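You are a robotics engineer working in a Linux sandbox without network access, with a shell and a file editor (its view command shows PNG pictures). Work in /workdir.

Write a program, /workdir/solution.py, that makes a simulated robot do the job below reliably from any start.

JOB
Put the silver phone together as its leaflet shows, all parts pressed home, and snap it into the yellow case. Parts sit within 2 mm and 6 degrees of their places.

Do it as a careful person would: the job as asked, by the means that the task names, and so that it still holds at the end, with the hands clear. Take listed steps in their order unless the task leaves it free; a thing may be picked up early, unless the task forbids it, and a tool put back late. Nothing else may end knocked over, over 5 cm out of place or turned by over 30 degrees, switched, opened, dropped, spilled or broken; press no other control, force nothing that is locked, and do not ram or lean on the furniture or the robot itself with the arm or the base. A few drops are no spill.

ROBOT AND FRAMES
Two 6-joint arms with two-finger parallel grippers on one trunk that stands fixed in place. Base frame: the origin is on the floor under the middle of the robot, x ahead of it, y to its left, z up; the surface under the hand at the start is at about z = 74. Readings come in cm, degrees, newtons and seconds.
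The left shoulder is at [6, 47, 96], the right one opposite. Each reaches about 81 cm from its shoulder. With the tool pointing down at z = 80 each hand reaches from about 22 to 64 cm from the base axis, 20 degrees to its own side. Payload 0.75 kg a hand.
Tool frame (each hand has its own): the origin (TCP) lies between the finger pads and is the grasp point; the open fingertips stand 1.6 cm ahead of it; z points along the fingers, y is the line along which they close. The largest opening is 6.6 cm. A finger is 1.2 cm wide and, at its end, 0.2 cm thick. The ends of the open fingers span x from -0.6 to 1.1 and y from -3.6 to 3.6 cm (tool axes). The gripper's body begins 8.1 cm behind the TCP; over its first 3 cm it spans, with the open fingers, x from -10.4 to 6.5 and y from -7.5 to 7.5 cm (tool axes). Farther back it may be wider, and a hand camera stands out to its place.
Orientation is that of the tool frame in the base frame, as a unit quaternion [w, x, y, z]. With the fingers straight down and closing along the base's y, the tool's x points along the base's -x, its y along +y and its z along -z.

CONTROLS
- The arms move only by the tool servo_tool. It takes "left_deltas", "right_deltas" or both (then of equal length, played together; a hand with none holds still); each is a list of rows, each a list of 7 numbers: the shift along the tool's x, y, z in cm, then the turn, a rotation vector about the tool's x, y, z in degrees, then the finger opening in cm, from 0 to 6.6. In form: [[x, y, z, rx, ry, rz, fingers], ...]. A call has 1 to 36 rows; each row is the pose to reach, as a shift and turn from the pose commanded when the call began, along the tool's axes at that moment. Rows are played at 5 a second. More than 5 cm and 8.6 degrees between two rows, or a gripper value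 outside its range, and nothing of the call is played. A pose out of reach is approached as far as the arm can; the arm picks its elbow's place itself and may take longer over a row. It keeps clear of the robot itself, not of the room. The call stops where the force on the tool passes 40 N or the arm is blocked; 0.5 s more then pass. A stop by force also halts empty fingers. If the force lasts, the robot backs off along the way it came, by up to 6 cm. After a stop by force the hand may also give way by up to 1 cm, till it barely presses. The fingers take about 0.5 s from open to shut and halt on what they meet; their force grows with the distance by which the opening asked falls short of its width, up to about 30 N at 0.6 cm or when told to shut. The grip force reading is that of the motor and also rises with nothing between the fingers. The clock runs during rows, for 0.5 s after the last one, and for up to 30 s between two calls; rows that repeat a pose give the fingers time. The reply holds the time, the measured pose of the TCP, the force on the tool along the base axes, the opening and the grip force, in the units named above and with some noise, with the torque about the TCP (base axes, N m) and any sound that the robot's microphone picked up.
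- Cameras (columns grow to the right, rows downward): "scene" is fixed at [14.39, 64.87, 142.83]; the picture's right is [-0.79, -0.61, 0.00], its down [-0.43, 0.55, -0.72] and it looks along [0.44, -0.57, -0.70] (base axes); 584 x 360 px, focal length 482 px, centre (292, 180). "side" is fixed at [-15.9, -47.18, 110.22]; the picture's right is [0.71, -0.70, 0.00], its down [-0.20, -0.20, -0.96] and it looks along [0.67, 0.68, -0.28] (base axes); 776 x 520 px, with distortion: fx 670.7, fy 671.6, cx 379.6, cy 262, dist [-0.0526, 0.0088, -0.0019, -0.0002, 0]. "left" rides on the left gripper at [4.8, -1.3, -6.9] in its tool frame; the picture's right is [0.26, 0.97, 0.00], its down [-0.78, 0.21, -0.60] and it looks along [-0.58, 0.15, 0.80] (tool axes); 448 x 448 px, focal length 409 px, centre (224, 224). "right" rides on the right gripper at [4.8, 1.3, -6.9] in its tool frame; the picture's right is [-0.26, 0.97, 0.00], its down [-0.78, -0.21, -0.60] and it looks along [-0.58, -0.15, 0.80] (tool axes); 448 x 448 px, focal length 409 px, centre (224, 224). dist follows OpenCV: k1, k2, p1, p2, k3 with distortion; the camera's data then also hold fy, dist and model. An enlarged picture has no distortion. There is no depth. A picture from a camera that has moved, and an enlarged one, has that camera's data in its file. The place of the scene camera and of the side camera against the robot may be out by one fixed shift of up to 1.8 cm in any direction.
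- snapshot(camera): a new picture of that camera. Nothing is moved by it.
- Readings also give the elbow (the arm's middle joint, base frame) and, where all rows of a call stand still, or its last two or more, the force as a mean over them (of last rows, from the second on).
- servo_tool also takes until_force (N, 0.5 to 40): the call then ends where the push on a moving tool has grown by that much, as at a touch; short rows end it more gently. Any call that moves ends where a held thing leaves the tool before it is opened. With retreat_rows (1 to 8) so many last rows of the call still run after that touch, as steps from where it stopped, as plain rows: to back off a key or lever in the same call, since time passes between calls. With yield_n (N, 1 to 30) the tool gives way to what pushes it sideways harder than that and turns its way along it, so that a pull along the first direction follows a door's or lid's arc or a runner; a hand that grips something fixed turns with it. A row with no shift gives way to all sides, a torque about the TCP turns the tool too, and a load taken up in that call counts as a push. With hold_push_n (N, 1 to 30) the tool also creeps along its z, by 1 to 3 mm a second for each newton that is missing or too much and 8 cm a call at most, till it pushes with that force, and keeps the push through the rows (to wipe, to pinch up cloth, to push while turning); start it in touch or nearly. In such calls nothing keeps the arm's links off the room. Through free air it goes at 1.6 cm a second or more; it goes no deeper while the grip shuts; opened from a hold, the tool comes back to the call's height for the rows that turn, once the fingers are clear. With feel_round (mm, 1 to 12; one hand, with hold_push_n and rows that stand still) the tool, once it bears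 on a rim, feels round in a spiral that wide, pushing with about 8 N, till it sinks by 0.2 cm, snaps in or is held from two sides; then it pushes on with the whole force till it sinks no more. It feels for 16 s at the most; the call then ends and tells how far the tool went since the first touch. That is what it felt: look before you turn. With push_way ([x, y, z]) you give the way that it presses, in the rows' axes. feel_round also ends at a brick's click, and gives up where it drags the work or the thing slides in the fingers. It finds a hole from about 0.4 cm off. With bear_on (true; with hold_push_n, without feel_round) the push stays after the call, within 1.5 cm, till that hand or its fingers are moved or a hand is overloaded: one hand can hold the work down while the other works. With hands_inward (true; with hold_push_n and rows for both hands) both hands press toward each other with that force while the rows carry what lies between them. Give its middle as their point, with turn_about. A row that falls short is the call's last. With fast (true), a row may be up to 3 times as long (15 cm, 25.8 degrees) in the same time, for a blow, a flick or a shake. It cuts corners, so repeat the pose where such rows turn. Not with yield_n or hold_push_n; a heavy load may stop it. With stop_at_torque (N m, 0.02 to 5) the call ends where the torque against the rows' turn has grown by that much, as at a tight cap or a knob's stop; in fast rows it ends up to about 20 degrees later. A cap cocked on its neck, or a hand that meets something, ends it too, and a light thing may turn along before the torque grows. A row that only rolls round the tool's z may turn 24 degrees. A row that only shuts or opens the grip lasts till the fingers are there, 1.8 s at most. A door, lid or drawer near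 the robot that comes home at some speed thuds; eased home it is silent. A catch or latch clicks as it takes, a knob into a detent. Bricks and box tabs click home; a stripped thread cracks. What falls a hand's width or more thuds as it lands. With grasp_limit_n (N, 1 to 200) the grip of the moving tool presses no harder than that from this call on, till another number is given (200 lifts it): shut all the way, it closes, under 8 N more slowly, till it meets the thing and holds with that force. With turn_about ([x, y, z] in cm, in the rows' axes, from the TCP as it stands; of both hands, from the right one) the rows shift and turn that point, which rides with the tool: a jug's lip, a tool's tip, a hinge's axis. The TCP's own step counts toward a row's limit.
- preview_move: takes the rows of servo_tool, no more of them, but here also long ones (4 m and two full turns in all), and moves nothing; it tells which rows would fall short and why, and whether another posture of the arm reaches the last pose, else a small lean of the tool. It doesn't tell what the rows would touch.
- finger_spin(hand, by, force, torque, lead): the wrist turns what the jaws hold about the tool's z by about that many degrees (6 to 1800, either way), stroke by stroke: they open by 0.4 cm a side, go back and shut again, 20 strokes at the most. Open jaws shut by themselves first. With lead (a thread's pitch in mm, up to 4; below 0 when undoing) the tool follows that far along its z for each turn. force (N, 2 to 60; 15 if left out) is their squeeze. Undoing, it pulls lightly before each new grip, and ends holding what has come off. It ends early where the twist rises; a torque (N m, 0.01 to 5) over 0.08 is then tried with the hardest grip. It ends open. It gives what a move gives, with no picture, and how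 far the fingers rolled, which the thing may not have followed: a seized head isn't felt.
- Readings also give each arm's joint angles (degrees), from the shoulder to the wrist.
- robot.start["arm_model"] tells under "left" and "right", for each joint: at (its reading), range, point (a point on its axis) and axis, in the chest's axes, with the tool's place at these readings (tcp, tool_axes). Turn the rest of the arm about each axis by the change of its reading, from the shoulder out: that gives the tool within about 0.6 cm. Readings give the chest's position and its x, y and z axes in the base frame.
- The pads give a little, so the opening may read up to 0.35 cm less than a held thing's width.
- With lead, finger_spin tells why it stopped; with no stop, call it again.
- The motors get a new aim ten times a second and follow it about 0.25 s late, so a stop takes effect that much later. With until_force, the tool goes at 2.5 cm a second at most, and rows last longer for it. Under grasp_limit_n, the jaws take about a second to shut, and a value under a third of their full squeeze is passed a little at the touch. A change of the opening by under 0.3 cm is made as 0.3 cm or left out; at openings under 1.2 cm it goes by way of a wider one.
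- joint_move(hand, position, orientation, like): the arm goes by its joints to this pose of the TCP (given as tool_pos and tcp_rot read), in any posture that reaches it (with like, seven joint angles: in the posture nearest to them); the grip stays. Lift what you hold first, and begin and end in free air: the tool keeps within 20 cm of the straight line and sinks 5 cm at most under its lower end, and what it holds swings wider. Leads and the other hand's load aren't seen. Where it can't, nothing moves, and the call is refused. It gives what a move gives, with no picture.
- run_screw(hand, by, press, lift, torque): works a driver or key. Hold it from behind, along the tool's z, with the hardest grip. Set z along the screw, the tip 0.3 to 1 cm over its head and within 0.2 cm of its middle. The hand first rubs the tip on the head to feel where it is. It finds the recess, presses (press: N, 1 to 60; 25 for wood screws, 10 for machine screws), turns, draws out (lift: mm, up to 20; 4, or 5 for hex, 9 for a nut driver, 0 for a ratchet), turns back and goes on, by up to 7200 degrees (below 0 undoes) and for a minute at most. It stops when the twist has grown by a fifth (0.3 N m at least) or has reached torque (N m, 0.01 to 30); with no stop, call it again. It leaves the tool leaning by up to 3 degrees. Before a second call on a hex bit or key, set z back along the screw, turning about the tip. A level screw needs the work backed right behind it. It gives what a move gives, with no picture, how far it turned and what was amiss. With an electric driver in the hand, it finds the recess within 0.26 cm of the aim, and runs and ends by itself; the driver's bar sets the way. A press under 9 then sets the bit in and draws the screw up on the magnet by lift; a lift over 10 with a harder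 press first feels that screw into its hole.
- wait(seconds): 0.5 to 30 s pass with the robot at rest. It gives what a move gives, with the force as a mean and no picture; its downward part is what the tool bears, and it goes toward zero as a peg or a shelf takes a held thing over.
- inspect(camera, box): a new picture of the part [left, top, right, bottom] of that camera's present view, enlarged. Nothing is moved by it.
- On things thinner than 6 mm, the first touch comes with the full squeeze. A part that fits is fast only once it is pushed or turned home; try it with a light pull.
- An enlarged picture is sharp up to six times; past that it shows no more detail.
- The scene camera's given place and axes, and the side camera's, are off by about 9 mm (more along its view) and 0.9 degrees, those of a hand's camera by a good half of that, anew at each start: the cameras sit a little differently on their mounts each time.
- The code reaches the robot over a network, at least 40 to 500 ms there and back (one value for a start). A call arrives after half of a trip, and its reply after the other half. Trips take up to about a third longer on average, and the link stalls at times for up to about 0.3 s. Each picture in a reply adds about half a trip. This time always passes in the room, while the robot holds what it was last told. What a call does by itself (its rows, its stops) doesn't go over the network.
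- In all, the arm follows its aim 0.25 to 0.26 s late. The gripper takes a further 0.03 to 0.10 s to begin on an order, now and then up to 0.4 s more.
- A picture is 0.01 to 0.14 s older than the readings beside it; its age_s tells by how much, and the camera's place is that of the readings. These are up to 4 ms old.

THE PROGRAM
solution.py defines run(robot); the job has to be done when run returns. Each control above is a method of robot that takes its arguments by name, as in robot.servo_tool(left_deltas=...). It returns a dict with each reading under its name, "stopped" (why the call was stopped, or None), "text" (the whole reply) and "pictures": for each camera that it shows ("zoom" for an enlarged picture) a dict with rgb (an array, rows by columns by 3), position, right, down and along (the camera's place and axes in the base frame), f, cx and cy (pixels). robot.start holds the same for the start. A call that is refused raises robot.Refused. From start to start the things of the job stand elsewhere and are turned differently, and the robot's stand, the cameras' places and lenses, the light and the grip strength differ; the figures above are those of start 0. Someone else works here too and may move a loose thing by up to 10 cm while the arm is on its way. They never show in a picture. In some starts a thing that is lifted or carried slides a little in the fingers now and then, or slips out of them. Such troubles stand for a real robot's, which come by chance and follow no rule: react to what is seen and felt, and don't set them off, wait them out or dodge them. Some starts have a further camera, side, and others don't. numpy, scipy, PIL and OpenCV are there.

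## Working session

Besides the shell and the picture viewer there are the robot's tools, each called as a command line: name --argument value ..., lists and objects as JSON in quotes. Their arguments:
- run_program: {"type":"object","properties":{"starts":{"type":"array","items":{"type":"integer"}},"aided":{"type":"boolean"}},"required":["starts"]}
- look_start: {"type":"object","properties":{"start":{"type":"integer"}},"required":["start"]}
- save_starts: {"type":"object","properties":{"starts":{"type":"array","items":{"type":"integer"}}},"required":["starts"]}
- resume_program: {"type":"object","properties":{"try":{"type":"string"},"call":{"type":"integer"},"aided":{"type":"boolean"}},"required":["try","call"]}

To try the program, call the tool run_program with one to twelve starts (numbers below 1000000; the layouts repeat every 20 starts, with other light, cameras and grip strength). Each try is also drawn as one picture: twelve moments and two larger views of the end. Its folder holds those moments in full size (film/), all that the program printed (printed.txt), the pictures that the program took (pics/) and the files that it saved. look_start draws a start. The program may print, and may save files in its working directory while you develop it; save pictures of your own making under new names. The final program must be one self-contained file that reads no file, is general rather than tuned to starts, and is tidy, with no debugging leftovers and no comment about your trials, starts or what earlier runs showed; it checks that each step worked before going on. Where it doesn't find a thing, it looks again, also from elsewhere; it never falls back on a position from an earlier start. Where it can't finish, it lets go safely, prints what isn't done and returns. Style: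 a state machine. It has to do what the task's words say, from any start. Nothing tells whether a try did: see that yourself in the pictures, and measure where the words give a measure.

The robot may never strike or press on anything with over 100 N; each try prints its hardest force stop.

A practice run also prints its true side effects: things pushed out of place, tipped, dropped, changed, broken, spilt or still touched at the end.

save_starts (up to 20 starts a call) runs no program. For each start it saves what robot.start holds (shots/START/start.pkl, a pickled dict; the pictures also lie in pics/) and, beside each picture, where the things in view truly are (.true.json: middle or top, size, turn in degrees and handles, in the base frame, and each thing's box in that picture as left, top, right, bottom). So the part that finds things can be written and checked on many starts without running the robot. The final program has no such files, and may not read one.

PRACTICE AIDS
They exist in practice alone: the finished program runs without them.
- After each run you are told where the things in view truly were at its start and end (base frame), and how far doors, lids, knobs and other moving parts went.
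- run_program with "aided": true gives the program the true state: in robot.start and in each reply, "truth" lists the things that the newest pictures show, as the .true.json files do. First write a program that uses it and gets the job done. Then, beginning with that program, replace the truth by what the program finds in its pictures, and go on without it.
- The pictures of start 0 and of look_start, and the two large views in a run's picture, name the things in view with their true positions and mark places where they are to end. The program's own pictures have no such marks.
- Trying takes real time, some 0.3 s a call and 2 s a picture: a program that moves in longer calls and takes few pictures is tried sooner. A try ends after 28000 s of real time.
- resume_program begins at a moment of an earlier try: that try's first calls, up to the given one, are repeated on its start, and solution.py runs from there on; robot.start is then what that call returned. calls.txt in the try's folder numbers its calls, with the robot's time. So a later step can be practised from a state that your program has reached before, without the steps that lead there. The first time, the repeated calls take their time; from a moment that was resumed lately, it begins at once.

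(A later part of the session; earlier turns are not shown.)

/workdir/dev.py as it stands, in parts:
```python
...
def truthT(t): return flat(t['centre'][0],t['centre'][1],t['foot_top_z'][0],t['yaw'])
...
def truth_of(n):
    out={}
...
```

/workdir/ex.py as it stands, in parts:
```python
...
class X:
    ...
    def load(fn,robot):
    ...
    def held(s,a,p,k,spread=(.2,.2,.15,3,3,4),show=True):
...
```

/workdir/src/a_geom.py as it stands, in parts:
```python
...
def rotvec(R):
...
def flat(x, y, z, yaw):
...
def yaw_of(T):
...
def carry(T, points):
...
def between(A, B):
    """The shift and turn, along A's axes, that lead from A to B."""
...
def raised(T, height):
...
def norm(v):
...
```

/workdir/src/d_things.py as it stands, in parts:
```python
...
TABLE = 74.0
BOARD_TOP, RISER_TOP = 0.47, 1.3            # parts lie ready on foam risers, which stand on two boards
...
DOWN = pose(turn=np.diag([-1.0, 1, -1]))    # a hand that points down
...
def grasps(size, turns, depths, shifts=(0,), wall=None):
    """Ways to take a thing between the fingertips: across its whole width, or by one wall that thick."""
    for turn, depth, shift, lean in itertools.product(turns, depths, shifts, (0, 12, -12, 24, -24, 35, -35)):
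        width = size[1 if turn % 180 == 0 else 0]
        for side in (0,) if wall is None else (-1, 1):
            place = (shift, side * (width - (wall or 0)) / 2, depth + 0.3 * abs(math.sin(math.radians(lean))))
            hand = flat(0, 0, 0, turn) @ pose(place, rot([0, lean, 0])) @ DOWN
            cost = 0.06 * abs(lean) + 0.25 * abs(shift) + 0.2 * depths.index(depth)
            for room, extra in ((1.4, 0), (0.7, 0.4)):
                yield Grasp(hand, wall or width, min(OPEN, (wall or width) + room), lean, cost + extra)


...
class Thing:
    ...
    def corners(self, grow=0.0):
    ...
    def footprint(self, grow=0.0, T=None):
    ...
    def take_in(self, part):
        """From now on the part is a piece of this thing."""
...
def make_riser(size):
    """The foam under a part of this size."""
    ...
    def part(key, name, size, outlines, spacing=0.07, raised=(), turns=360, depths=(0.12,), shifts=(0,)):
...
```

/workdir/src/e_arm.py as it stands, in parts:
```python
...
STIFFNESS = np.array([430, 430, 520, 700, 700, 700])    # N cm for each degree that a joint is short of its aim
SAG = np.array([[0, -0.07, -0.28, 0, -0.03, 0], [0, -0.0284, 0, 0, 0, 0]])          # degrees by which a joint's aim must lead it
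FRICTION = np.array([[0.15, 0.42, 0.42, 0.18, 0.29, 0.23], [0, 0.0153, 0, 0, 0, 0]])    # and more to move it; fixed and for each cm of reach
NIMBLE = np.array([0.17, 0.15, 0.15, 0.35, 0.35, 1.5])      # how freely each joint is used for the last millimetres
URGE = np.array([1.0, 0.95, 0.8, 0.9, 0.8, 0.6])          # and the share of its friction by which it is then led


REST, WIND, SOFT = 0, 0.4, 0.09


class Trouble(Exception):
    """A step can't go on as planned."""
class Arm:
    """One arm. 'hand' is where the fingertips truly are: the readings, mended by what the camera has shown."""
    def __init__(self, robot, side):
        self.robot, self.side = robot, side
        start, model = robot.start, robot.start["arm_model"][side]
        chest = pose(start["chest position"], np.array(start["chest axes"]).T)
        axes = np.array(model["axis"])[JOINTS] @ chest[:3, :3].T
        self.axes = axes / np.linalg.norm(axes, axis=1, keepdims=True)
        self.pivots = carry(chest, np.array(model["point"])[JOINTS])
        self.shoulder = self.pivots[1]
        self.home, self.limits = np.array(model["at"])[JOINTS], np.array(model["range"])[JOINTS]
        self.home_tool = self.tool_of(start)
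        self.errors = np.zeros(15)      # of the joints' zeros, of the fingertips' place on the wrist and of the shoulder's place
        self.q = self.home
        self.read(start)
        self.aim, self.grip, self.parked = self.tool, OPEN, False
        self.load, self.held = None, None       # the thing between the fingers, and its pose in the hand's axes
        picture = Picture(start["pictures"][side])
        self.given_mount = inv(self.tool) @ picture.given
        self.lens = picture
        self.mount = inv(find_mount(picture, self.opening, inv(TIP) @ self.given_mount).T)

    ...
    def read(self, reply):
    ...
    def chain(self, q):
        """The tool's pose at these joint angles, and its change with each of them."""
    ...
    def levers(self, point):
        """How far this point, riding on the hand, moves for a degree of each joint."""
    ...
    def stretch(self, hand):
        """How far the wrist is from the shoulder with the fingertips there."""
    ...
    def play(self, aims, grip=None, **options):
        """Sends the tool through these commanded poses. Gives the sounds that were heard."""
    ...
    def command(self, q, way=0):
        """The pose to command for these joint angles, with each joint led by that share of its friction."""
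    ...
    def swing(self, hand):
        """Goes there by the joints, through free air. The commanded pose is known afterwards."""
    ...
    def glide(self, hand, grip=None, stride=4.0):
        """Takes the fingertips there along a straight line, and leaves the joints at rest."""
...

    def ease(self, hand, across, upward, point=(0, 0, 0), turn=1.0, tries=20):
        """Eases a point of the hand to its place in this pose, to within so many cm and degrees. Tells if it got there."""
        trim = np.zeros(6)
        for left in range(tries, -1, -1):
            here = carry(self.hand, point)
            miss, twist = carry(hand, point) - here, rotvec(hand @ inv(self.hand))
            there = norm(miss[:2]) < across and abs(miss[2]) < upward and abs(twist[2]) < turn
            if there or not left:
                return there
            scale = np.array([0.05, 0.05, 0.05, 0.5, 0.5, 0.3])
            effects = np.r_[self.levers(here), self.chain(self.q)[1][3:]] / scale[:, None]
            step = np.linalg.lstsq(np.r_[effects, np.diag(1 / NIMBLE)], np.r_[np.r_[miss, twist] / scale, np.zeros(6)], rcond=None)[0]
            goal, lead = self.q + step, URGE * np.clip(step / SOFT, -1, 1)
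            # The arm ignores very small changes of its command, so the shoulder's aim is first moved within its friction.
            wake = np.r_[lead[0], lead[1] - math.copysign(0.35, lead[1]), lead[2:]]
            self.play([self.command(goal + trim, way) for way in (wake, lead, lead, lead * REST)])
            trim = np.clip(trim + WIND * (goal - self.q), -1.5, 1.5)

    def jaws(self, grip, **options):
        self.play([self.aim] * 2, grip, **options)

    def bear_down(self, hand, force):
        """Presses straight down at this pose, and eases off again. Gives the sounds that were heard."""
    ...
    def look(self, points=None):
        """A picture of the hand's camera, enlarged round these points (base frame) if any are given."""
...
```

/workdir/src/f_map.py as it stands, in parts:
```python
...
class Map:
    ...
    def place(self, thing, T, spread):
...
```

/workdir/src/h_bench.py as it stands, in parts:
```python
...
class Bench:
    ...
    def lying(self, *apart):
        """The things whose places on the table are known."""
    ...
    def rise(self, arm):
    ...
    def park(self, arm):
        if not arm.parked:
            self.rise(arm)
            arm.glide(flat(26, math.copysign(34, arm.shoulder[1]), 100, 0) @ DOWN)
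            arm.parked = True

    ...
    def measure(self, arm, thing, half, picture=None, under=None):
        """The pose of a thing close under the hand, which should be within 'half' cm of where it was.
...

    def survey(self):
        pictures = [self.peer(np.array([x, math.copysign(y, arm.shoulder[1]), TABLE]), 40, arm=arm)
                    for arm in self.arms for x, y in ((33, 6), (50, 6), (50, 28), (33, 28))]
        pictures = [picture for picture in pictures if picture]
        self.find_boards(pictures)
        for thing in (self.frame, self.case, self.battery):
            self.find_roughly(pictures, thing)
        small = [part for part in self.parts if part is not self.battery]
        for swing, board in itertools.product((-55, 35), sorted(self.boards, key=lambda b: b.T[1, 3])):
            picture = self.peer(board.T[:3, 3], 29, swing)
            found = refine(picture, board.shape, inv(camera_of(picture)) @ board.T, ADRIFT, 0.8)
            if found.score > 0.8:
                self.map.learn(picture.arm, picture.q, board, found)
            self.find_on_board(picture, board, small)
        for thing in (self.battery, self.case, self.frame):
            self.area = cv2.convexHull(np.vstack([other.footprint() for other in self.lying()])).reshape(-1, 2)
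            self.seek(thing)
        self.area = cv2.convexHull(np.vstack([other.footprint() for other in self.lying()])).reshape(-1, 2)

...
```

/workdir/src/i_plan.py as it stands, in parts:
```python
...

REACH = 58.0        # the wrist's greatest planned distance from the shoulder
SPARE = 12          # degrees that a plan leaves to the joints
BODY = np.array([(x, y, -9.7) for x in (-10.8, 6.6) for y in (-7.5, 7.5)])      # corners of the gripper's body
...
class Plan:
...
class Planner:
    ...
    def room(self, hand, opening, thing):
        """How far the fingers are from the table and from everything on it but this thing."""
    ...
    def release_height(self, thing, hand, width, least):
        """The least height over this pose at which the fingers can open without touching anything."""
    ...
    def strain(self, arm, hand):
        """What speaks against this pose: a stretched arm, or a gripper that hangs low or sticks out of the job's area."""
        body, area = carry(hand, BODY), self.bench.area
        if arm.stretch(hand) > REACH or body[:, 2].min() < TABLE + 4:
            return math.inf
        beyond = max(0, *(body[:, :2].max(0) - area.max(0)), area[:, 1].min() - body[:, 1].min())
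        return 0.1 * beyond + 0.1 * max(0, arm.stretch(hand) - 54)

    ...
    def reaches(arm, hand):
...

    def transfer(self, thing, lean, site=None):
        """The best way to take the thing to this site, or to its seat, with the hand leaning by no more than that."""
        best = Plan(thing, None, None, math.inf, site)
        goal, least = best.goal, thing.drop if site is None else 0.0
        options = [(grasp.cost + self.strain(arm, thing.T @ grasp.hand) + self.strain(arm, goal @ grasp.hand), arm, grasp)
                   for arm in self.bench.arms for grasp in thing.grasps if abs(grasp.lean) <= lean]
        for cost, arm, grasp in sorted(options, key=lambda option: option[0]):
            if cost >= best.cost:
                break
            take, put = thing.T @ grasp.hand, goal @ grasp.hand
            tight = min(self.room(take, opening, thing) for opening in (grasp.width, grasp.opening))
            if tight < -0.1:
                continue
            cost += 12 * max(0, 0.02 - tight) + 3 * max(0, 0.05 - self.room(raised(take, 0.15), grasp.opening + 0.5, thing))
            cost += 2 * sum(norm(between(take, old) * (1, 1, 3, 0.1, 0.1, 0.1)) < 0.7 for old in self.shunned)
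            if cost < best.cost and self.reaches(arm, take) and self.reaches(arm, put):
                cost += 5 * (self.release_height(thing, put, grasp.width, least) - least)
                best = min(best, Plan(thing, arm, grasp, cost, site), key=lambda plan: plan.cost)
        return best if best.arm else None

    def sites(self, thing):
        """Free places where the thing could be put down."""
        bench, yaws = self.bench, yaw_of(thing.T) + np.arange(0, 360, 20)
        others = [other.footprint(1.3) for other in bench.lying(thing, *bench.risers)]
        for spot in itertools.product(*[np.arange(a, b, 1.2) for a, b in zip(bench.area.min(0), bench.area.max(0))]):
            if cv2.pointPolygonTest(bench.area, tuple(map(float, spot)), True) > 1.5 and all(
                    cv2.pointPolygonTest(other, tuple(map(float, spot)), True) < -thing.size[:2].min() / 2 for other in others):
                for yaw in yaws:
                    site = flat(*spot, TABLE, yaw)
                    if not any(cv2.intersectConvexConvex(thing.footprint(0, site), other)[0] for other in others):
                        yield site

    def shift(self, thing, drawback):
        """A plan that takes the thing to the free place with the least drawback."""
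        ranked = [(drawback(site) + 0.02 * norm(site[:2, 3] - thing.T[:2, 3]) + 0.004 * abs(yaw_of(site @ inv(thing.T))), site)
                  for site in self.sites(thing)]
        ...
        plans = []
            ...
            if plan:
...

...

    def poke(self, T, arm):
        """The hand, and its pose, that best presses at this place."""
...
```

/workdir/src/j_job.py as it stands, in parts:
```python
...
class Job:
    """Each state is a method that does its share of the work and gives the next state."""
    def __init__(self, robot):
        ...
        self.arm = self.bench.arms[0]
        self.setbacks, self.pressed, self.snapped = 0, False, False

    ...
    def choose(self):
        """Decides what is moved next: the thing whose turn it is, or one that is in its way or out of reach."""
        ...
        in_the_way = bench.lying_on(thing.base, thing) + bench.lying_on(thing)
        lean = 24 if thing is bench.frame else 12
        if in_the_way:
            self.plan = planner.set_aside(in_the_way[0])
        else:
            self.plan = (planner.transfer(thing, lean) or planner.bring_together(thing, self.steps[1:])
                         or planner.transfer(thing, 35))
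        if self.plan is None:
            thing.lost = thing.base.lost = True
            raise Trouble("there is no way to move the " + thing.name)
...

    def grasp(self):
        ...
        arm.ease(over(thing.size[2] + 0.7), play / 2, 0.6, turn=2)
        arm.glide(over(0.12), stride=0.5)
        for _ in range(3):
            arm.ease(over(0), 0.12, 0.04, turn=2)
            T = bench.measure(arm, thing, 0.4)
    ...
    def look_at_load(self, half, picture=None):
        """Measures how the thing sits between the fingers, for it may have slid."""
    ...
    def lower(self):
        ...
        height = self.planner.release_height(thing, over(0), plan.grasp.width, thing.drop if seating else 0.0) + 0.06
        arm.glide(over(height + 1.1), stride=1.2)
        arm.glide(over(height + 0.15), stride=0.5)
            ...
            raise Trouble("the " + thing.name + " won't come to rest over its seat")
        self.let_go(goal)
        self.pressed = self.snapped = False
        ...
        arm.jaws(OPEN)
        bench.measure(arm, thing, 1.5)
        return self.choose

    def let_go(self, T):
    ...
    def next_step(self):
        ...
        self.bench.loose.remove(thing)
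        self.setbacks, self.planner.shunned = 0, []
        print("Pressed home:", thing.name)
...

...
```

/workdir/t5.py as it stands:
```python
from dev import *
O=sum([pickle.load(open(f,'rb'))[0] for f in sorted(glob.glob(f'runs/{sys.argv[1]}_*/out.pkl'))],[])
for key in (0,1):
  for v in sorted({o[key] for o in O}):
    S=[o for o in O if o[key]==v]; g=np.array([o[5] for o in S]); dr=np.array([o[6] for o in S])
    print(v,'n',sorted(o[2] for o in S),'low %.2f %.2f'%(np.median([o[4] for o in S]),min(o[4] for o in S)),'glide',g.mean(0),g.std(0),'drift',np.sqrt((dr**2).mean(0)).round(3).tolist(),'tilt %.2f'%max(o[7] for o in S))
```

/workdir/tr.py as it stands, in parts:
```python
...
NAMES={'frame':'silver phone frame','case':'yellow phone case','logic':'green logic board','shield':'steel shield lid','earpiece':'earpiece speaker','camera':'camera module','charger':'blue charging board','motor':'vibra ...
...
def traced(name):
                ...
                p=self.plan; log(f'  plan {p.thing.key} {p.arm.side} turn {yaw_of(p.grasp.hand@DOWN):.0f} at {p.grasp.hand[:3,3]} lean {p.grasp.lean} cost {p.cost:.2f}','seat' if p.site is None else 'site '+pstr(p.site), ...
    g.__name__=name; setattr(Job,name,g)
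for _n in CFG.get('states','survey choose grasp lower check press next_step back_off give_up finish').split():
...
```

run_program --starts '[3,12]' --aided true

```text
start 3: the program ran to its end; ended at 529 s after 378 calls; force stops 0; side effects: none; picture: runs/030_start3/film.png
truly, at the start (base frame, cm): yellow phone case middle [51.4, -5.6, 74.4], turned -43.0 degrees; earpiece speaker middle [33.5, 21.8, 75.5], turned 16.0 degrees; square loudspeaker middle [40.1, -29.4, 75.5], turned -98.0 degrees; vibration motor middle [40.5, -34.9, 75.5], turned -6.0 degrees; silver phone frame middle [37.8, -6.8, 74.3], turned -90.0 degrees; green logic board middle [44.1, 13.9, 75.4], turned -74.0 degrees; steel shield lid middle [44.0, 19.6, 75.4], turned -60.0 degrees; camera module middle [42.2, 24.3, 75.5], turned -83.0 degrees; blue charging board middle [39.7, -23.9, 75.5], turned -78.0 degrees; slim red battery middle [40.9, 8.8, 74.6], turned 12.0 degrees; black touch screen middle [48.6, -28.8, 75.4], turned -89.0 degrees; square parts board middle [39.1, 17.7, 74.6], turned -74.0 degrees; square parts board middle [45.1, -29.0, 74.6], turned -86.0 degrees; smartphone leaflet middle [73.3, -6.6, 87.3], turned -98.0 degrees; blue silicone pad middle [42.0, -63.8, 75.4], turned -88.0 degrees; green plug middle [47.2, 42.1, 74.5], turned -90.0 degrees
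truly, at the end (base frame, cm): yellow phone case middle [51.4, -5.6, 74.4], turned -43.0 degrees; earpiece speaker middle [33.5, 21.8, 75.5], turned 16.0 degrees; square loudspeaker middle [40.1, -29.4, 75.5], turned -98.0 degrees; vibration motor middle [40.5, -34.9, 75.5], turned -6.0 degrees; silver phone frame middle [37.8, -6.8, 74.3], turned -90.0 degrees; green logic board middle [44.1, 13.9, 75.4], turned -74.0 degrees; steel shield lid middle [44.0, 19.6, 75.4], turned -60.0 degrees; camera module middle [42.2, 24.3, 75.5], turned -83.0 degrees; blue charging board middle [39.7, -23.9, 75.5], turned -78.0 degrees; slim red battery middle [40.9, 8.8, 74.6], turned 12.0 degrees; black touch screen middle [48.6, -28.8, 75.4], turned -89.0 degrees; square parts board middle [39.1, 17.7, 74.6], turned -74.0 degrees; green plug middle [47.2, 42.1, 74.5], turned -90.0 degrees; smartphone leaflet middle [73.3, -6.6, 87.3], turned -98.0 degrees; square parts board middle [45.1, -29.0, 74.6], turned -86.0 degrees; green plug middle [47.2, 48.9, 74.5], turned -90.0 degrees
378 528.6

start 12: the program ran to its end; ended at 751 s after 463 calls; force stops 0; side effects: none; picture: runs/030_start12/film.png
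truly, at the start (base frame, cm): yellow phone case middle [44.7, 6.7, 74.4], turned -85.0 degrees; earpiece speaker middle [31.2, 35.9, 75.5], turned -21.0 degrees; square loudspeaker middle [32.3, -12.4, 75.5], turned -120.0 degrees; vibration motor middle [30.6, -17.6, 75.5], turned -28.0 degrees; silver phone frame middle [32.8, 7.4, 74.3], turned -91.0 degrees; green logic board middle [34.9, 23.3, 75.4], turned -111.0 degrees; steel shield lid middle [38.2, 27.9, 75.4], turned -97.0 degrees; camera module middle [39.6, 32.7, 75.5], turned -120.0 degrees; blue charging board middle [34.0, -7.1, 75.5], turned -100.0 degrees; slim red battery middle [24.4, 14.8, 74.2], turned -143.0 degrees; black touch screen middle [40.4, -15.0, 75.4], turned -111.0 degrees; square parts board middle [33.1, 29.3, 74.6], turned -111.0 degrees; square parts board middle [37.1, -13.9, 74.6], turned -108.0 degrees; smartphone leaflet middle [67.4, 17.1, 87.3], turned -74.0 degrees; green plug middle [42.2, 57.1, 74.5], turned -90.0 degrees; long parts board middle [49.3, -48.8, 74.6], turned -90.0 degrees
truly, at the end (base frame, cm): yellow phone case middle [44.7, 6.7, 74.4], turned -85.0 degrees; earpiece speaker middle [31.2, 35.9, 75.5], turned -21.0 degrees; square loudspeaker middle [32.3, -12.4, 75.5], turned -120.0 degrees; vibration motor middle [30.6, -17.6, 75.5], turned -28.0 degrees; silver phone frame middle [32.8, 7.4, 74.3], turned -91.0 degrees; green logic board middle [34.9, 23.3, 75.4], turned -111.0 degrees; steel shield lid middle [38.2, 27.9, 75.4], turned -97.0 degrees; camera module middle [39.6, 32.7, 75.5], turned -120.0 degrees; blue charging board middle [34.0, -7.1, 75.5], turned -100.0 degrees; slim red battery middle [24.4, 14.8, 74.2], turned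 -143.0 degrees; black touch screen middle [40.4, -15.0, 75.4], turned -111.0 degrees; smartphone leaflet middle [67.4, 17.1, 87.3], turned -74.0 degrees; square parts board middle [33.1, 29.3, 74.6], turned -111.0 degrees; blue silicone pad middle [37.0, -48.8, 75.4], turned -88.0 degrees; square parts board middle [37.1, -13.9, 74.6], turned -108.0 degrees; open red phone middle [45.2, -48.8, 75.6], turned -93.0 degrees
463 750.5
```

```bash
cd /workdir && python3 t5.py 030
```

```text
47 n [1, 1, 1, 1, 2, 2, 2, 2, 2, 3, 3, 3, 3, 3, 4, 4, 4, 4, 4, 5, 5, 5, 6, 6, 6, 7, 7, 7, 8, 9, 9, 11] low 0.01 -0.10 glide [ 0.08 -0.06  0.2 ] [0.07 0.06 0.06] drift [0.02, 0.015, 0.016] tilt 0.57
53 n [0, 1, 1, 1, 1, 1, 1, 2, 2, 2, 2, 3, 3, 4, 5, 5, 5, 6, 6, 6, 6, 6, 7, 7, 7, 8, 10, 14, 14, 14, 14, 14] low -0.01 -0.28 glide [ 0.11 -0.06  0.18] [0.06 0.05 0.11] drift [0.023, 0.013, 0.03] tilt 0.87
56 n [1, 1, 1, 2, 3, 3, 3, 3, 4, 4, 4, 5, 5, 5, 5, 7, 7, 8, 9, 9, 10, 10, 10, 11, 11, 11, 11, 12, 14, 14, 14, 14] low -0.10 -0.41 glide [ 0.13 -0.07  0.26] [0.08 0.07 0.12] drift [0.023, 0.019, 0.041] tilt 1.53
0 n [1, 2, 2, 3, 3, 3, 3, 3, 4, 4, 4, 4, 5, 5, 6, 7, 9, 9, 11, 11, 14, 14, 14, 14] low 0.00 -0.29 glide [ 0.1  -0.05  0.2 ] [0.08 0.06 0.09] drift [0.022, 0.018, 0.038] tilt 1.53
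1 n [0, 1, 1, 1, 1, 2, 2, 2, 2, 3, 3, 4, 5, 5, 5, 7, 7, 7, 7, 10, 10, 10, 11, 14] low -0.04 -0.28 glide [ 0.11 -0.07  0.22] [0.07 0.06 0.11] drift [0.023, 0.015, 0.038] tilt 0.72
2 n [1, 1, 2, 2, 3, 3, 3, 3, 4, 5, 5, 6, 6, 7, 7, 7, 8, 8, 8, 11, 12, 14, 14, 14] low -0.05 -0.21 glide [ 0.13 -0.07  0.22] [0.06 0.05 0.09] drift [0.017, 0.013, 0.022] tilt 1.17
3 n [1, 1, 1, 1, 1, 1, 2, 2, 4, 4, 4, 5, 5, 5, 6, 6, 6, 6, 6, 9, 9, 10, 11, 14] low -0.03 -0.41 glide [ 0.09 -0.06  0.21] [0.08 0.07 0.12] drift [0.026, 0.015, 0.022] tilt 0.94
```

```bash
cd /workdir
python3 - <<'E'
p='src/e_arm.py'; s=open(p).read()
a=s.index('    def ease('); b=s.index('    def jaws(')
s=s[:a]+'''    def ease(self, hand, across, upward, point=(0, 0, 0), turn=1.0, tries=20):
        """Eases a point of the hand to its place in this pose, to within so many cm and degrees.

        Gives how far it dipped below that place on the way, or infinity if it didn't get there."""
        trim, dip = np.zeros(6), 0.0
        for _ in range(tries):
            here = carry(self.hand, point)
            miss, twist = carry(hand, point) - here, rotvec(hand @ inv(self.hand))
            dip = max(dip, miss[2])
            if norm(miss[:2]) < across and abs(miss[2]) < upward and abs(twist[2]) < turn:
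                return dip
            scale = np.array([0.05, 0.05, 0.05, 0.5, 0.5, 0.3])
            effects = np.r_[self.levers(here), self.chain(self.q)[1][3:]] / scale[:, None]
            step = np.linalg.lstsq(np.r_[effects, np.diag(1 / NIMBLE)], np.r_[np.r_[miss, twist] / scale, np.zeros(6)], rcond=None)[0]
            goal, lead = self.q + step, URGE * np.clip(step / SLIGHT, -1, 1)
            # The arm ignores very small changes of its command, so the shoulder's aim is first moved within its friction.
            wake = np.r_[lead[0], lead[1] - math.copysign(0.35, lead[1]), lead[2:]]
            self.play([self.command(goal + trim, way) for way in (wake, lead, lead, 0)])
            trim = np.clip(trim + 0.6 * (goal - self.q), -1.5, 1.5)
        return math.inf

'''+s[b:]
s=s.replace("REST, WIND, SOFT = 0, 0.4, 0.09\n\n\n","")
s=s.replace("URGE = np.array([1.0, 0.95, 0.8, 0.9, 0.8, 0.6])          # and the share of its friction by which it is then led","URGE = np.array([1.0, 0.95, 0.8, 0.9, 0.8, 0.6])            # the share of its friction by which it is then led\nSLIGHT = np.array([0.04, 0.07, 0.07, 0.08, 0.11, 0.12])     # and the step under which that share is less")
s=s.replace("[0, -0.07, -0.28, 0, -0.03, 0]","[0, -0.07, -0.22, 0, -0.03, 0]")
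open(p,'w').write(s)

p='src/h_bench.py'; s=open(p).read()
s=s.replace("""            arm.glide(flat(26, math.copysign(34, arm.shoulder[1]), 100, 0) @ DOWN)
""","""            arm.glide(arm.berth)
""")
s=s.replace("""    def survey(self):
""","""    def survey(self):
        for arm in self.arms:
            self.rise(arm)
            arm.swing(arm.berth)
            arm.parked = True
""")
open(p,'w').write(s)
p='src/e_arm.py'; s=open(p).read()
s=s.replace("""        self.load, self.held = None, None """,'''        self.berth = flat(26, math.copysign(34, self.shoulder[1]), 100, 0) @ DOWN       # where it waits
        self.load, self.held = None, None ''')
open(p,'w').write(s)

p='src/d_things.py'; s=open(p).read()
s=s.replace("0.2 * depths.index(depth)","1.5 * depths.index(depth)")
open(p,'w').write(s)

p='src/i_plan.py'; s=open(p).read()
s=s.replace("REACH = 58.0        # the wrist's greatest planned distance from the shoulder","REACH = 58.0        # the wrist's greatest planned distance from the shoulder\nSTEADY = 54.0       # and the distance up to which the arm is steady enough for fine work")
s=s.replace("0.1 * max(0, arm.stretch(hand) - 54)","0.05 * max(0, arm.stretch(hand) - STEADY + 2) ** 2")
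a=s.index('    def transfer('); b=s.index('    def sites(')
s=s[:a]+'''    def transfer(self, thing, lean, site=None, reach=REACH):
        """The best way to take the thing to this site, or to its seat, leaning and reaching there no more than that."""
        best = Plan(thing, None, None, math.inf, site)
        goal = best.goal
        options = [(grasp.cost + self.strain(arm, thing.T @ grasp.hand) + self.strain(arm, goal @ grasp.hand), arm, grasp)
                   for arm in self.bench.arms for grasp in thing.grasps
                   if abs(grasp.lean) <= lean and arm.stretch(goal @ grasp.hand) <= reach]
        for cost, arm, grasp in sorted(options, key=lambda option: option[0]):
            if cost >= best.cost:
                break
            take, put = thing.T @ grasp.hand, goal @ grasp.hand
            tight = min(self.room(take, opening, thing) for opening in (grasp.width, grasp.opening))
            if tight < -0.1:
                continue
            cost += 25 * max(0, 0.01 - tight) + 3 * max(0, 0.05 - self.room(raised(take, 0.15), grasp.opening + 0.5, thing))
            cost += 2 * sum(norm(between(take, old) * (1, 1, 3, 0.1, 0.1, 0.1)) < 0.7 for old in self.shunned)
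            if cost < best.cost and self.reaches(arm, take) and self.reaches(arm, put):
                if site is None:
                    cost += 5 * (self.release_height(thing, put, grasp.width, thing.drop) - thing.drop)
                best = min(best, Plan(thing, arm, grasp, cost, site), key=lambda plan: plan.cost)
        return best if best.arm else None

'''+s[b:]
a=s.index('    def shift('); b=s.index('    def poke(')
s=s[:a]+'''    def shift(self, thing, drawback, sequel=lambda site: 0):
        """A plan that takes the thing to the free place with the least drawback, and with the cheapest sequel."""
        takers = self.takers(thing, 35)
        ranked = [(drawback(site) + 0.02 * norm(site[:2, 3] - thing.T[:2, 3]) + 0.004 * abs(yaw_of(site @ inv(thing.T))), site)
                  for site in self.sites(thing) if self.span(takers, site) < REACH + 4]
        ranked = sorted([entry for entry in ranked if entry[0] < math.inf], key=lambda entry: entry[0])
        plans = []
        for cost, site in ranked[:12] + ranked[12:200:8] + ranked[200::40]:
            plan = self.transfer(thing, 35, site)
            cost += plan.cost + sequel(site) if plan else math.inf
            if cost < math.inf:
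                plans.append((cost, plan))
                if len(plans) == 8:
                    break
        return min(plans, key=lambda entry: entry[0])[1] if plans else None

    def takers(self, thing, lean):
        """The arms that can reach the thing."""
        return [arm for arm in self.bench.arms
                if any(abs(grasp.lean) <= lean and self.strain(arm, thing.T @ grasp.hand) < math.inf for grasp in thing.grasps)]

    @staticmethod
    def span(arms, T):
        """How far the nearest of these arms has to stretch to work upright at this place."""
        return min((norm(T[:3, 3] + (0, 0, 21.6) - arm.shoulder) for arm in arms), default=math.inf)

    def awkward(self, arms, T):
        return float(np.interp(self.span(arms, T), (STEADY - 4, STEADY - 1, STEADY, REACH + 8), (0, 0.3, 2, 5)))

    def set_aside(self, thing):
        frame = self.bench.frame.T
        arms = [arm for arm in self.bench.arms if self.span([arm], frame) < REACH] or self.bench.arms
        return self.shift(thing, lambda site: self.awkward(arms, site) - 0.1 * min(15, norm(site[:2, 3] - frame[:2, 3])))

    def bring_seat(self, thing, later):
        """A plan that brings the seat to an arm that can take the thing, and if it can the seats of later steps too."""
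        def sequel(site):
            plan = self.transfer(thing, 35, site @ thing.seat, STEADY)
            return plan.cost if plan else math.inf

        arms = self.takers(thing, 35)
        others = [(self.takers(part, 24), part.seat) for part in later if part.base is thing.base and not part.lost]
        return arms and self.shift(thing.base, lambda site: 2 * self.awkward(arms, site @ thing.seat) + sum(
            self.awkward(takers, site @ seat) for takers, seat in others) / 3, sequel)

    def bring_thing(self, thing):
        """A plan that takes the thing to where an arm that works at its seat can reach it."""
        seat = thing.base.T @ thing.seat
        nearest = min(self.bench.arms, key=lambda arm: self.span([arm], seat))
        return self.shift(thing, lambda site: self.awkward([nearest], site))

'''+s[b:]
open(p,'w').write(s)

p='src/j_job.py'; s=open(p).read()
a=s.index("        lean = 24 if thing"); b=s.index("        if self.plan is None:")
s=s[:a]+'''        if in_the_way:
            self.plan = planner.set_aside(in_the_way[0])
        else:
            self.plan = (planner.transfer(thing, 35 if self.seat_brought else 12, reach=STEADY + self.seat_brought)
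                         or not self.seat_brought and planner.bring_seat(thing, self.steps[1:])
                         or planner.transfer(thing, 35) or planner.bring_thing(thing))
'''+s[b:]
s=s.replace("        self.setbacks, self.pressed, self.snapped = 0, False, False","        self.setbacks, self.seat_brought, self.pressed, self.snapped = 0, False, False, False")
s=s.replace("        self.setbacks, self.planner.shunned = 0, []","        self.setbacks, self.seat_brought, self.planner.shunned = 0, False, []")
s=s.replace("""        bench.measure(arm, thing, 1.5)
        return self.choose""","""        self.seat_brought = thing is self.steps[0].base and self.steps[0].base not in self.blockers
        bench.measure(arm, thing, 1.5)
        return self.choose""").replace(" and self.steps[0].base not in self.blockers","")
a=s.index("        arm.glide(over(height + 1.1)"); b=s.index("        self.let_go(goal)")
s=s[:a]+'''        arm.glide(over(height + 1.0), stride=1.2)
        arm.glide(over(height + 0.1), stride=0.5)
        across, turn = (0.055, np.clip(2.5 / thing.size.max(), 0.25, 1.2)) if seating else (0.5, 5)
        for _ in range(4):
            if seating:
                picture = arm.look(carry(goal, thing.corners(1.5)))
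                self.look_at_load(0.1, picture)
                if not wide:
                    goal = bench.measure(arm, thing.base, 0.4, picture) @ thing.seat
            if arm.ease(over(height), across, 0.08, arm.held[:3, 3], turn) < (0.13 if seating else 1):
                break
        else:
            raise Trouble("the " + thing.name + " won't come to rest over its seat")
'''+s[b:]
s=s.replace("arm.glide(over(0.12), stride=0.5)","arm.glide(over(0.05), stride=0.5)").replace("arm.ease(over(0), 0.12, 0.04, turn=2)","arm.ease(over(0), 0.12, 0.05, turn=2, tries=12)")
open(p,'w').write(s)
E
cat > t8.py <<'E'
# offline planning check on true layouts
from tr import *
def world(n):
    class R: start=pickle.load(open(f'/workdir/shots/{n}/start.pkl','rb')); Refused=KeyError
    job=Job(R); b=job.bench; TR=truth_of(n); by={t['name']:t for t in TR}
    for t in b.loose:
        if NAMES[t.key] in by: t.T=truthT(by[NAMES[t.key]]); t.lost=False; t.level=True
        else: print(n,'no truth',t.key)
    for bd,t in zip(b.boards,[t for t in TR if t['name']=='square parts board']): bd.T=flat(*t['centre'][:2],TABLE,t['yaw']); bd.lost=False
    for t in b.parts:
        if not t.lost and t.T[2,3]>75.2: r=make_riser(t.size); r.T=flat(*t.T[:2,3],TABLE+BOARD_TOP,yaw_of(t.T)); r.lost=False; b.risers.append(r)
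    b.area=cv2.convexHull(np.vstack([o.footprint() for o in b.lying()])).reshape(-1,2); return job
if __name__=='__main__':
  for n in map(int,sys.argv[1:]):
    job=world(n); b=job.bench; out=[]; t0=time.time()
    for _ in range(25):
        if not job.steps: break
        if job.steps[0].lost: job.steps.pop(0); continue
        try: Job.choose.plain(job)
        except Trouble as e: out.append('FAIL '+str(e)); break
        p=job.plan; st=f"{p.arm.stretch(p.thing.T@p.grasp.hand):.0f}>{p.arm.stretch(p.goal@p.grasp.hand):.0f}"
        out.append(f"{p.thing.key[:4]}:{p.arm.side[0]}{abs(p.grasp.lean) or ''} {st}"+('' if p.site is None else f'@({p.site[0,3]:.0f},{p.site[1,3]:.0f},{yaw_of(p.site):.0f})'))
        p.thing.T=p.goal
        if p.site is None: t=job.steps.pop(0); t.base.take_in(t); b.loose.remove(t); job.seat_brought=False
        else: job.seat_brought=p.thing is job.steps[0].base
    print(n,' | '.join(out),f'{time.time()-t0:.0f}s')
E
sed -i 's/    g.__name__=name; setattr(Job,name,g)/    g.__name__=name; g.plain=f; setattr(Job,name,g)/' tr.py
(python3 t8.py 0 1 2 3 4 5 6 7 8 9 > v/p1.txt 2>&1 & python3 t8.py 10 11 12 13 14 15 16 17 18 19 > v/p2.txt 2>&1; wait); cat v/p1.txt v/p2.txt
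```

```text
0 logi:l 46>48 | shie:l 44>48 | earp:l 33>46 | came:l 40>48 | fram:l12 47>53@(34,-2,-106) | char:r12 56>52 | moto:r 48>47 | spea:r 52>48 | batt:r12 56>51 | scre:r12 55>49 | case:l 55>47@(42,11,-98) | fram:l12 53>48 1s
1 logi:l 54>46 | shie:l 53>45 | earp:l 42>43 | came:l 50>45 | char:l12 57>48 | moto:r12 39>54 | fram:l 48>52@(30,0,-156) | spea:r 40>48 | batt:l 39>52 | scre:r 46>53 | case:r35 51>52@(39,10,132) | fram:l 52>50 1s
2 logi:l 41>50 | shie:l 36>50 | earp:l 29>47 | came:l 32>49 | char:r 34>46 | moto:r 29>46 | spea:r 31>47 | batt:l12 56>52 | scre:r 39>51 | fram:l12 48>53 0s
3 fram:r 51>54@(35,-1,-70) | logi:l 50>53 | shie:l 47>53 | earp:l 37>50 | came:l 43>51 | char:r 41>51 | moto:r 37>50 | spea:r 38>52 | fram:r 54>51@(35,-4,-150) | batt:l12 56>54 | scre:r 46>51 | case:r24 53>39@(43,-14,-3) | fram:r 51>50 4s
4 fram:r 43>50@(35,-6,-44) | logi:l24 54>50 | shie:l12 54>54 | earp:l12 44>52 | came:l12 52>51 | char:r 40>49 | moto:r 35>48 | spea:r 37>51 | fram:r 50>49@(35,-7,-44) | batt:r35 54>52 | scre:r 45>49 | case:r12 54>43@(46,-18,151) | fram:r 49>49 2s
5 fram:r12 52>52@(37,-1,-90) | logi:l12 54>52 | shie:l12 53>52 | earp:l 46>52 | came:l 55>53 | char:r 52>52 | moto:r 44>51 | spea:r 48>53 | batt:l12 49>54 | scre:r12 51>52 | case:r24 54>38@(42,-16,-109) | fram:r12 52>44 1s
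6 logi:l12 44>51 | shie:l12 45>51 | earp:l 38>52 | came:l12 48>52 | char:r12 48>53 | moto:r12 45>52 | spea:r12 43>54 | fram:l12 54>47@(35,7,-105) | batt:l24 57>44 | fram:l12 47>54@(36,-1,-105) | scre:r 52>55 | case:l24 53>50@(40,11,-13) | fram:l12 54>46 1s
7 logi:l12 49>53 | shie:l12 48>53 | earp:l 40>53 | came:l12 46>50 | char:r 45>50 | moto:r 38>49 | spea:r 41>51 | fram:l12 54>52@(35,6,-166) | batt:l24 56>42 | fram:r24 55>43@(35,-7,-166) | scre:r 48>50 | case:r24 55>46@(47,-7,-85) | fram:r12 46>55 2s
8 fram:r24 53>53@(39,2,-77) | logi:l 55>53 | shie:l 54>53 | earp:l 44>51 | came:l 52>52 | char:r12 43>53 | moto:r12 45>51 | spea:r12 38>53 | fram:r12 56>48@(40,-10,-77) | batt:r 51>49 | scre:r 50>50 | case:r35 51>53@(38,5,-12) | fram:l35 55>44 2s
9 logi:l12 53>51 | shie:l12 51>51 | earp:l 43>53 | came:l 51>54 | char:r 39>43 | moto:r 39>42 | spea:r 39>44 | batt:l12 53>54 | scre:r 47>47 | case:r 55>45@(39,-10,-89) | fram:r 47>50 1s
10 logi:l12 48>54 | shie:l12 45>54 | earp:l12 35>51 | came:l12 39>53 | char:r 34>41 | moto:r 33>41 | spea:r 33>41 | fram:r 46>52@(27,0,174) | batt:l 41>50 | scre:r 41>52 | fram:r12 50>53 1s
11 FAIL there is no way to move the logic board 0s
12 logi:l 37>45 | shie:l 37>45 | earp:l 28>43 | came:l 37>44 | char:r12 45>52 | moto:r12 40>51 | spea:r12 39>53 | batt:l 37>49 | fram:l 48>53@(25,-2,-91) | scre:r 47>49 | fram:l12 48>52 1s
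13 logi:l12 47>52 | shie:l12 45>52 | earp:l12 33>50 | came:l12 44>50 | char:r 34>37 | moto:r 26>36 | spea:r 29>38 | FAIL there is no way to move the battery 12s
14 logi:l12 50>52 | shie:l12 49>52 | earp:l 41>53 | came:l12 47>51 | char:r12 42>51 | moto:r 40>54 | spea:r12 39>52 | batt:l12 50>54 | scre:r12 47>53 | fram:l12 54>46@(35,5,-72) | case:r35 56>50@(37,-8,-163) | fram:r24 54>43 1s
15 logi:l 37>43 | shie:l 37>43 | earp:l 27>41 | came:l 36>42 | char:r 49>53 | moto:r 38>52 | spea:r 43>54 | fram:l 46>52@(26,-1,-89) | batt:r 55>49 | scre:r 46>50 | fram:l 52>54 1s
16 logi:l 52>46 | shie:l 52>46 | earp:l 42>43 | came:l 51>45 | fram:l 48>55@(37,2,-119) | char:r 55>53 | moto:r 45>53 | spea:r 50>53 | fram:l 55>50@(37,9,-119) | batt:l35 55>47 | fram:l12 48>55@(37,-1,-119) | scre:r 53>55 | case:l12 55>41@(41,14,117) | fram:l12 55>53 2s
17 fram:r 48>52@(31,-1,-48) | logi:l 55>51 | shie:l 53>51 | earp:l 42>49 | came:l 50>49 | char:r 37>51 | moto:r 29>49 | spea:r 33>52 | batt:l 36>54 | scre:r 39>52 | fram:r12 51>54 1s
18 logi:l 43>54 | shie:l 43>54 | earp:l 34>51 | came:l 43>52 | char:r 44>54 | moto:r 36>53 | spea:r12 36>53 | batt:l12 52>53 | scre:r12 42>54 | case:l24 53>41@(30,3,-87) | fram:l12 52>46 1s
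19 logi:l12 48>50 | shie:l12 46>50 | earp:l 39>52 | came:l12 46>53 | char:r 41>44 | moto:r 35>45 | spea:r 38>44 | batt:r 52>48 | scre:r 45>49 | fram:r12 45>54 0s
```

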